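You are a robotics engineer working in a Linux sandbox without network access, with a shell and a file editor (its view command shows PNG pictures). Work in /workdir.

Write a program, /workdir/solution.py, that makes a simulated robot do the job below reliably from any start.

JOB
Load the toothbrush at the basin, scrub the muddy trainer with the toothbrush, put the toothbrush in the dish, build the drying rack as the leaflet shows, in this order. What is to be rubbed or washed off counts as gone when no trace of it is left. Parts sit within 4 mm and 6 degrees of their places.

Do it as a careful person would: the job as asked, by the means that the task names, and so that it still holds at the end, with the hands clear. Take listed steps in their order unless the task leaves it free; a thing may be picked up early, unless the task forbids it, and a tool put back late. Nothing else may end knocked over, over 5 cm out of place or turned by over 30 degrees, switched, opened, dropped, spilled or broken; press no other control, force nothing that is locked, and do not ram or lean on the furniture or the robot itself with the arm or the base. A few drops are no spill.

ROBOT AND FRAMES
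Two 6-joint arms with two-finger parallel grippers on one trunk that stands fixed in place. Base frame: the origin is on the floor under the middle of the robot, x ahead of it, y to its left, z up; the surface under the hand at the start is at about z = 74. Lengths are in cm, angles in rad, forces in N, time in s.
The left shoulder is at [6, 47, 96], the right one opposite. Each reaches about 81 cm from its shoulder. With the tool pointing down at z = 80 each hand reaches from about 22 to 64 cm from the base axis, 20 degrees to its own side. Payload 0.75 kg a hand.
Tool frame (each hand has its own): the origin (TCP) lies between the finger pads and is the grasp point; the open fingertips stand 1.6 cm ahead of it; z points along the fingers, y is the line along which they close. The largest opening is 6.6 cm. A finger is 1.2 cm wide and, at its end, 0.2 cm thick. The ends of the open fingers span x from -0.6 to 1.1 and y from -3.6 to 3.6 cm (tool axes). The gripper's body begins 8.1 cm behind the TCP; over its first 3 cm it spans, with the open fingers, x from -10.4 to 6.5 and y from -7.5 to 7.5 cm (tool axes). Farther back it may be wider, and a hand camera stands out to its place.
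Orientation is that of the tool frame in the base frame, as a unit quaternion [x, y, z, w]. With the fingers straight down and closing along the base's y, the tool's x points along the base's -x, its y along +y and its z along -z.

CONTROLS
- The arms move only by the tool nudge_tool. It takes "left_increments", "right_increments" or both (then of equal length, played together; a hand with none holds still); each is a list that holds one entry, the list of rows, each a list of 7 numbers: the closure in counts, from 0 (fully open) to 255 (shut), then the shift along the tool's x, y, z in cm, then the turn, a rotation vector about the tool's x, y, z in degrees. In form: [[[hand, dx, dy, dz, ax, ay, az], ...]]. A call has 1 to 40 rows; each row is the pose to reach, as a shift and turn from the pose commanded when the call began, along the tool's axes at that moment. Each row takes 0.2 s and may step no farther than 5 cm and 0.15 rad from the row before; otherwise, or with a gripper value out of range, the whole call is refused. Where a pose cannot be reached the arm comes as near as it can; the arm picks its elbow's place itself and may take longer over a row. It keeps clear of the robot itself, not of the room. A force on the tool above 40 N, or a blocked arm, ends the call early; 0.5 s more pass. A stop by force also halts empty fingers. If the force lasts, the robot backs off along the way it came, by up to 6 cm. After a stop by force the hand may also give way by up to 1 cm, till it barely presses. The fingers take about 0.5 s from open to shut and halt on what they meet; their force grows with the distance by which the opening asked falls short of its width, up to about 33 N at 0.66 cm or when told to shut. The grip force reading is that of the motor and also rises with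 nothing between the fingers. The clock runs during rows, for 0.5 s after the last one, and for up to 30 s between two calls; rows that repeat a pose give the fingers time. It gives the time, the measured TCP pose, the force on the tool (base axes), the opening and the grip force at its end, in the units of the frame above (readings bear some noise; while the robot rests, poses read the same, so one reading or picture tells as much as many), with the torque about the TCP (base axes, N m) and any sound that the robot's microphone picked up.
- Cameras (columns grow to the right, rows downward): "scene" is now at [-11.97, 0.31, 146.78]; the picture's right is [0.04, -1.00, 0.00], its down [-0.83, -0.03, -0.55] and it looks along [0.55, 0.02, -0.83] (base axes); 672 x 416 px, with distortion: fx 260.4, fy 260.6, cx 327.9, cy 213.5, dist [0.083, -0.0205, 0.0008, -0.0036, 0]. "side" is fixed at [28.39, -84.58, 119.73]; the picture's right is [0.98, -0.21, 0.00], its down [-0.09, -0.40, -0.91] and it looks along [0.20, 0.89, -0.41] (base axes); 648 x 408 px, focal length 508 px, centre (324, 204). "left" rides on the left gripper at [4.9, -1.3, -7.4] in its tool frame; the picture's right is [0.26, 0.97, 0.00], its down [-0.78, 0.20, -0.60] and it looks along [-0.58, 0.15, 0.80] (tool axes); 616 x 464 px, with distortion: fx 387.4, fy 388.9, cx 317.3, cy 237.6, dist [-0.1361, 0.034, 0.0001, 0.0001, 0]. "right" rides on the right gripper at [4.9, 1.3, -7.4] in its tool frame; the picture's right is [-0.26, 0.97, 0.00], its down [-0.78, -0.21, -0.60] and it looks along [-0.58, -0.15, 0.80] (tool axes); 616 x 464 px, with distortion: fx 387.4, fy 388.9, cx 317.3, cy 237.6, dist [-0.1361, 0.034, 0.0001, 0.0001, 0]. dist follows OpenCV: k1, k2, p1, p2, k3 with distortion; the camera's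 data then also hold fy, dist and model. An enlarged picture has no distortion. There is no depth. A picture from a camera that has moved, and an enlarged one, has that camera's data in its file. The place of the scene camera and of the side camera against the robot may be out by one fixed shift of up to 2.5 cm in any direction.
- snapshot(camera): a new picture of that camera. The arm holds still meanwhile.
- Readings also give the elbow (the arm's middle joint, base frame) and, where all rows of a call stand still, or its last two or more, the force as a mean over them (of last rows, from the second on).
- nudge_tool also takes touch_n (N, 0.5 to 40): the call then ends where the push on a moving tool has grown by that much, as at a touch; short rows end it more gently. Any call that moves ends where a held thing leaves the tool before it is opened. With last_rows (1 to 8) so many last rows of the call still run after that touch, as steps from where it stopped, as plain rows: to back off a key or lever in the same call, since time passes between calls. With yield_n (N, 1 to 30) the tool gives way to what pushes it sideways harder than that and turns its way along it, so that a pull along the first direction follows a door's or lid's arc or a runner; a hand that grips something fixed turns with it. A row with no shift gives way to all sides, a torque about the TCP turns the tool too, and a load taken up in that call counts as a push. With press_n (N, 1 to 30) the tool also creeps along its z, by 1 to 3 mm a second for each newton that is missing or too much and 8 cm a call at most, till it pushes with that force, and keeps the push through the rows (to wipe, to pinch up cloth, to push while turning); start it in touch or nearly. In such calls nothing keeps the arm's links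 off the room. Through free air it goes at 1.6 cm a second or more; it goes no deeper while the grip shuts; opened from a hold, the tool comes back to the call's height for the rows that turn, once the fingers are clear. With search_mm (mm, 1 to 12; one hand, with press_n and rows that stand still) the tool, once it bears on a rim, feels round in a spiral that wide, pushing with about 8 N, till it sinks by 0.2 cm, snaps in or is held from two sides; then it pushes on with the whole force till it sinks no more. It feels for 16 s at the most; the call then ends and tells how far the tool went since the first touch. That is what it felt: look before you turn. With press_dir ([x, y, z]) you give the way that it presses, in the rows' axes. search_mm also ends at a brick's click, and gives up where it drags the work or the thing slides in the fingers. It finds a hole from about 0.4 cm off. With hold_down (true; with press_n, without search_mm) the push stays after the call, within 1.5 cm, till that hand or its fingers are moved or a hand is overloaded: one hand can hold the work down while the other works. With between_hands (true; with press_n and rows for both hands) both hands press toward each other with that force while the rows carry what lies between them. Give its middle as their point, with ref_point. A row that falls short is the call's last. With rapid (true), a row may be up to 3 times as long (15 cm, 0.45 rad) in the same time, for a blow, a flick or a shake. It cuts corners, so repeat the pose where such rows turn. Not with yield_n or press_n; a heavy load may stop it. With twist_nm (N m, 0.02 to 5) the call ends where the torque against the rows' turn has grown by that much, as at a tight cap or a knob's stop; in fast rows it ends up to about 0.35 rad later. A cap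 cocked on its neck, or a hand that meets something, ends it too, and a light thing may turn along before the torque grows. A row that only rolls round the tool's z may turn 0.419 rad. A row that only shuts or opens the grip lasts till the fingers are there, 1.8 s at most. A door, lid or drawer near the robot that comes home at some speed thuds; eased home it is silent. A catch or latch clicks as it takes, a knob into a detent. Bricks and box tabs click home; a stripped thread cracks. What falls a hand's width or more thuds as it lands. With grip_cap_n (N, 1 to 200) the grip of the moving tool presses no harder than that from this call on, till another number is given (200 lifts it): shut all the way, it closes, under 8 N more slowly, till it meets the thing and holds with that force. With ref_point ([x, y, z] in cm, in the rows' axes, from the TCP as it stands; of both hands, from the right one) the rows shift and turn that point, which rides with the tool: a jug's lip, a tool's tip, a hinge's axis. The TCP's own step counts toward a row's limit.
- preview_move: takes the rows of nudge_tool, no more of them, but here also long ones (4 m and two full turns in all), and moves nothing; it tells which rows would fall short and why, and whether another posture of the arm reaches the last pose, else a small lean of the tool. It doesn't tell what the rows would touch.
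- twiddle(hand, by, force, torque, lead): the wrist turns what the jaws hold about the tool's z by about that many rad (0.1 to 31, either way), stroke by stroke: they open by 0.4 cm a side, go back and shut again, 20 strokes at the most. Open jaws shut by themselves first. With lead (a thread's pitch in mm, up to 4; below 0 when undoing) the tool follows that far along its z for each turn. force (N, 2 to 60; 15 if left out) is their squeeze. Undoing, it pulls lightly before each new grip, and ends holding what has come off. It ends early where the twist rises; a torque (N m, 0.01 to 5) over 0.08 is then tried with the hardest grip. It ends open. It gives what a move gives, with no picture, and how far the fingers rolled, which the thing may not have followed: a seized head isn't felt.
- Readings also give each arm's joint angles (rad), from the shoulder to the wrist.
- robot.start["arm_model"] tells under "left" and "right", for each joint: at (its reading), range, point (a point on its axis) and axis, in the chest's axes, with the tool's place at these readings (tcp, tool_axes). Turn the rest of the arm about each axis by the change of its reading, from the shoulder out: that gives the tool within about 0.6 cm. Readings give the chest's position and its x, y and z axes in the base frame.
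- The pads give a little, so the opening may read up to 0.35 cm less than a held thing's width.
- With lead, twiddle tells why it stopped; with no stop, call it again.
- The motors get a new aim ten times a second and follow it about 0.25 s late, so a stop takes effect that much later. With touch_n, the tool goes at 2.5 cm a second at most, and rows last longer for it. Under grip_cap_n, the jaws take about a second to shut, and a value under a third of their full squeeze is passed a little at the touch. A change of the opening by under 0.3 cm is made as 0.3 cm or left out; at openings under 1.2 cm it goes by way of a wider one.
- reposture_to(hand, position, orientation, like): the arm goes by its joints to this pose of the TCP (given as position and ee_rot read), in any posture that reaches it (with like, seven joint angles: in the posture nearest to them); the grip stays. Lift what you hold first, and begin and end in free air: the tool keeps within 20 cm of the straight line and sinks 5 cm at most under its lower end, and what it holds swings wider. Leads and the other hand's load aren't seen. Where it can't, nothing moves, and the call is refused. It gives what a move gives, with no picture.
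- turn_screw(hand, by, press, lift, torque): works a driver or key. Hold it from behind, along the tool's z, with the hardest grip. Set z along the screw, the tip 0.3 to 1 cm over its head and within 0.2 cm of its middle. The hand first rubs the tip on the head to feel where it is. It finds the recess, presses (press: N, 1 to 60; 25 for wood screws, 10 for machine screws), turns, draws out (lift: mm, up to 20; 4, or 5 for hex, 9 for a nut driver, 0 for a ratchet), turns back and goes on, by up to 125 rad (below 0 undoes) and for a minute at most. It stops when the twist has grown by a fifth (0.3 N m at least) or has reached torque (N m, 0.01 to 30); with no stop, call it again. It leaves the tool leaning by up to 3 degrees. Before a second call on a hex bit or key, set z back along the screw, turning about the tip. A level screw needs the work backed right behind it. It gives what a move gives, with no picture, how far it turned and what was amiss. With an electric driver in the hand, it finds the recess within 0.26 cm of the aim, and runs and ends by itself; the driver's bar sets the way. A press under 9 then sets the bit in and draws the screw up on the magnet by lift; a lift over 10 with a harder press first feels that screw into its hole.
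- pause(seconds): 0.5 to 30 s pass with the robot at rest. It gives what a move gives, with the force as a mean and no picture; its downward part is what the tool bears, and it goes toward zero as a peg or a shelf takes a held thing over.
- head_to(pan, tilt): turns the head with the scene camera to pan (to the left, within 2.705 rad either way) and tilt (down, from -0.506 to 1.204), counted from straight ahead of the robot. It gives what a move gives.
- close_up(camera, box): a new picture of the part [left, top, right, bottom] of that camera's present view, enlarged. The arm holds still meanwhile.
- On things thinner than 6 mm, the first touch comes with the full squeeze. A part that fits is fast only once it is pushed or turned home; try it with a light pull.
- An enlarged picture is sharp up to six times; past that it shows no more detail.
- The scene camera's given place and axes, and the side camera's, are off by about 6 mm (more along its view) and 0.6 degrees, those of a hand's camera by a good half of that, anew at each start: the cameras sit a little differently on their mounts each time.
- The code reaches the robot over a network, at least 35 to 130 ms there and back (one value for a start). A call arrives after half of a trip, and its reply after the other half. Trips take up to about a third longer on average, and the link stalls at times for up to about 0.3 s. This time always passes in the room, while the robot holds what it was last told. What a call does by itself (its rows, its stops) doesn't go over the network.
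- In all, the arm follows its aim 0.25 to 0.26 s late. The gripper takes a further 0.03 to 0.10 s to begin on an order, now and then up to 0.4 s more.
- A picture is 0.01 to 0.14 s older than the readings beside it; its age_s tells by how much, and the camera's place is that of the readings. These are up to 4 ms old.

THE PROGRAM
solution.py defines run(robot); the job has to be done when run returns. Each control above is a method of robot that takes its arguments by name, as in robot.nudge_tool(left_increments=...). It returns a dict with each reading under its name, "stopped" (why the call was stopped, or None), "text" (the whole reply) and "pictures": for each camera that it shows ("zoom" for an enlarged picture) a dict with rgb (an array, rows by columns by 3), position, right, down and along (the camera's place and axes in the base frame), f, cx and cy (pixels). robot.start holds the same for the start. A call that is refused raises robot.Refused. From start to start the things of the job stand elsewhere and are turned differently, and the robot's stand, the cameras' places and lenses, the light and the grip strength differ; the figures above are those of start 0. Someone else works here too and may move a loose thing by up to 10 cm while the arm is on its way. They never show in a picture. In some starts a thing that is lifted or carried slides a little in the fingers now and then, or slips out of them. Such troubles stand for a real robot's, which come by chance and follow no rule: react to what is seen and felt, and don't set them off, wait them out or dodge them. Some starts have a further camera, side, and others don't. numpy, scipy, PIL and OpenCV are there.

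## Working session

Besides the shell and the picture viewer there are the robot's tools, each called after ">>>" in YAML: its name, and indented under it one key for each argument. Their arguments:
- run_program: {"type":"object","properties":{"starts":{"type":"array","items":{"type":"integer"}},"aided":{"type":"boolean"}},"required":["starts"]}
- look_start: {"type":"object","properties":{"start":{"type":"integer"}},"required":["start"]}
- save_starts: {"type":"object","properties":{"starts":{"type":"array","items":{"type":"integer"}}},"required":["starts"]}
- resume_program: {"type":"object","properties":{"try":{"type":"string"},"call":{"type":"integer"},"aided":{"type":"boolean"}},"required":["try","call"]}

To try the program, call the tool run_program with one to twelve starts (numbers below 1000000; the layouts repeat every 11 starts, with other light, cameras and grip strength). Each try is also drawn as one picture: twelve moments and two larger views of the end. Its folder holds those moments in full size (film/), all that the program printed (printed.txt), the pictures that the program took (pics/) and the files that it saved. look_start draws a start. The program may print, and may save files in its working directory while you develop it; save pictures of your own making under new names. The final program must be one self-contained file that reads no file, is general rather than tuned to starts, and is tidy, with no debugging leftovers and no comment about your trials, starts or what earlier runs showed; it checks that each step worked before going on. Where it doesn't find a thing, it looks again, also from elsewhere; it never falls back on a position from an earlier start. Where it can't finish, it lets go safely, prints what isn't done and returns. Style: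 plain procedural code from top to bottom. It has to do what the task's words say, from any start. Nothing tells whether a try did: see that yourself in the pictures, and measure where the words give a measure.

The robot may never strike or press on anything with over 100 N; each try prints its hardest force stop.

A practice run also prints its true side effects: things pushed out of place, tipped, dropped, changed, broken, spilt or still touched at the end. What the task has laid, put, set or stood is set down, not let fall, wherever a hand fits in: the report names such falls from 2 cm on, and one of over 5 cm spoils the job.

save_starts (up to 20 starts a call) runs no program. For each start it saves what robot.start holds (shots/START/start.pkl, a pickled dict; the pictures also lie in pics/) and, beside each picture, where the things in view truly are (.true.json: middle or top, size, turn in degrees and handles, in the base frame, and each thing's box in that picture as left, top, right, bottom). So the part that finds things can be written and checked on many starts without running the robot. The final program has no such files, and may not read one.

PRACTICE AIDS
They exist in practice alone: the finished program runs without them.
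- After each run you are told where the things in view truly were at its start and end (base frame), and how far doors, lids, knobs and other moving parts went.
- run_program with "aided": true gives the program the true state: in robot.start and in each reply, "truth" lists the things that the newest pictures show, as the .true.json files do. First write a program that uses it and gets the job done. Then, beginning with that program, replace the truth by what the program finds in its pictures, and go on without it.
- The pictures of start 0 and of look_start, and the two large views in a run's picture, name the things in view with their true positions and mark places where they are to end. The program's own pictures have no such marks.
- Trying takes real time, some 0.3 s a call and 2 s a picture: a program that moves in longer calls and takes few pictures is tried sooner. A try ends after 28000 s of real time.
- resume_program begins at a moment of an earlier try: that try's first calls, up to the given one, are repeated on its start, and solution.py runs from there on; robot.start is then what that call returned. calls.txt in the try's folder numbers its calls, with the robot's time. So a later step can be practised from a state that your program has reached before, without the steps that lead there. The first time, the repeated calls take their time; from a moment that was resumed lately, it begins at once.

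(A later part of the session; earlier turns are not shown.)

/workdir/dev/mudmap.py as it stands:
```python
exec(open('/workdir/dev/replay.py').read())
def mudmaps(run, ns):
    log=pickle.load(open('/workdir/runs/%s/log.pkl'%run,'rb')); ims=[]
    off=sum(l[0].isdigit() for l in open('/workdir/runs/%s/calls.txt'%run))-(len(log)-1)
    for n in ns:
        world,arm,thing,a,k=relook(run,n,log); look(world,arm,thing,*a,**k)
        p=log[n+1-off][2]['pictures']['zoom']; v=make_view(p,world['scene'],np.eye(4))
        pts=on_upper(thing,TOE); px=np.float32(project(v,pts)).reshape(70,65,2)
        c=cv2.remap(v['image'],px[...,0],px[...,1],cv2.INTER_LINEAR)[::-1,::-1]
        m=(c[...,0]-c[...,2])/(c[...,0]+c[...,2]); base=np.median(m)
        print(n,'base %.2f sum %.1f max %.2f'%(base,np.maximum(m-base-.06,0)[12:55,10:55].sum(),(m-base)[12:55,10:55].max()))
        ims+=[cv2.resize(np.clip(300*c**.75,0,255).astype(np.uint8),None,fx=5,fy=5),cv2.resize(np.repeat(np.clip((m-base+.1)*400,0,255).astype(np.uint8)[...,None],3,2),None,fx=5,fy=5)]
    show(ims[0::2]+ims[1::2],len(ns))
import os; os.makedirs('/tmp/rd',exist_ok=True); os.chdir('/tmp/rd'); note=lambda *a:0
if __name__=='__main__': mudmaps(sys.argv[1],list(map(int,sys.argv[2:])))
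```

View /workdir/m.png

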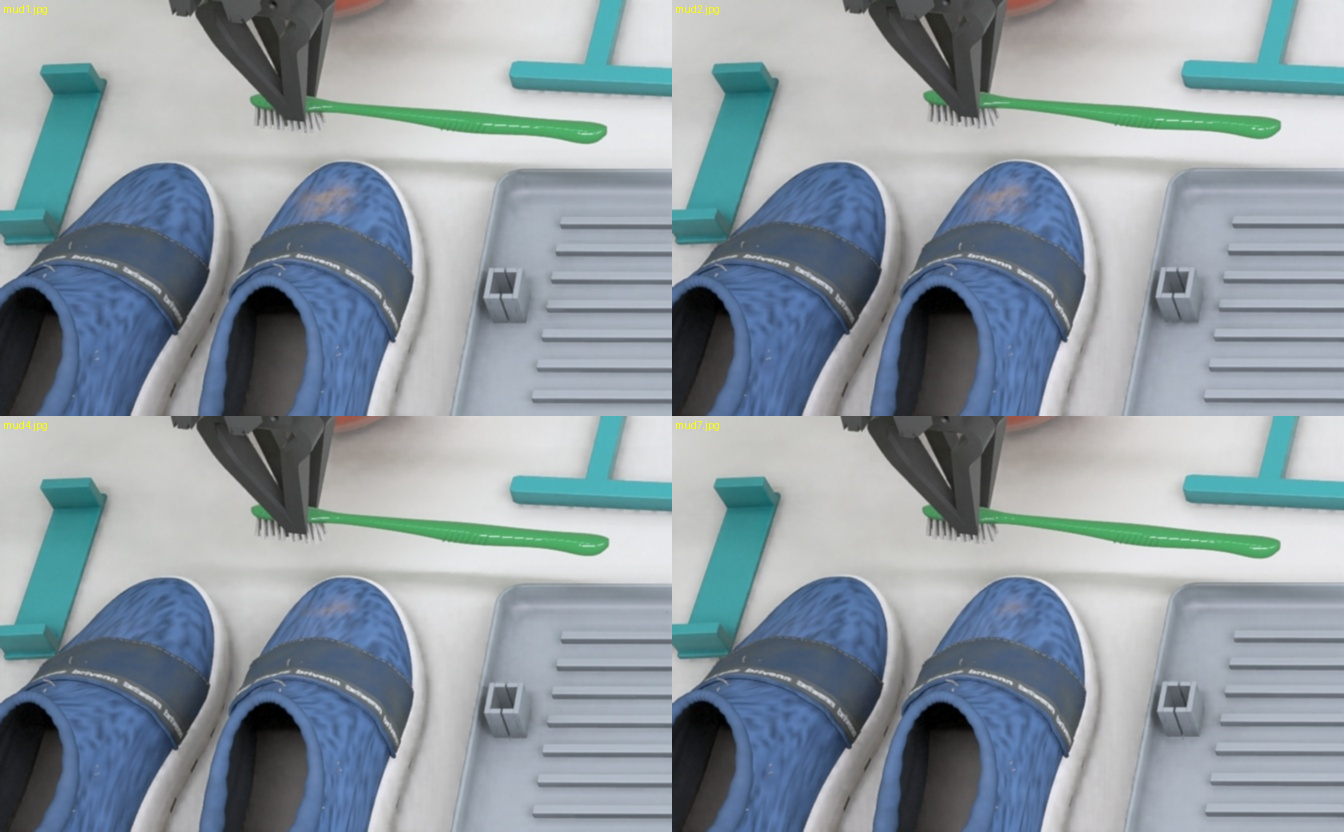

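```bash
cd /workdir/dev && python3 mudmap.py 020_start0 83 101 110 119 133 142
```

```text
83 base -0.28 sum 88.2 max 0.40
101 base -0.29 sum 54.9 max 0.36
110 base -0.32 sum 35.7 max 0.31
119 base -0.34 sum 19.7 max 0.28
133 base -0.34 sum 19.5 max 0.28
142 base -0.35 sum 10.1 max 0.22
```

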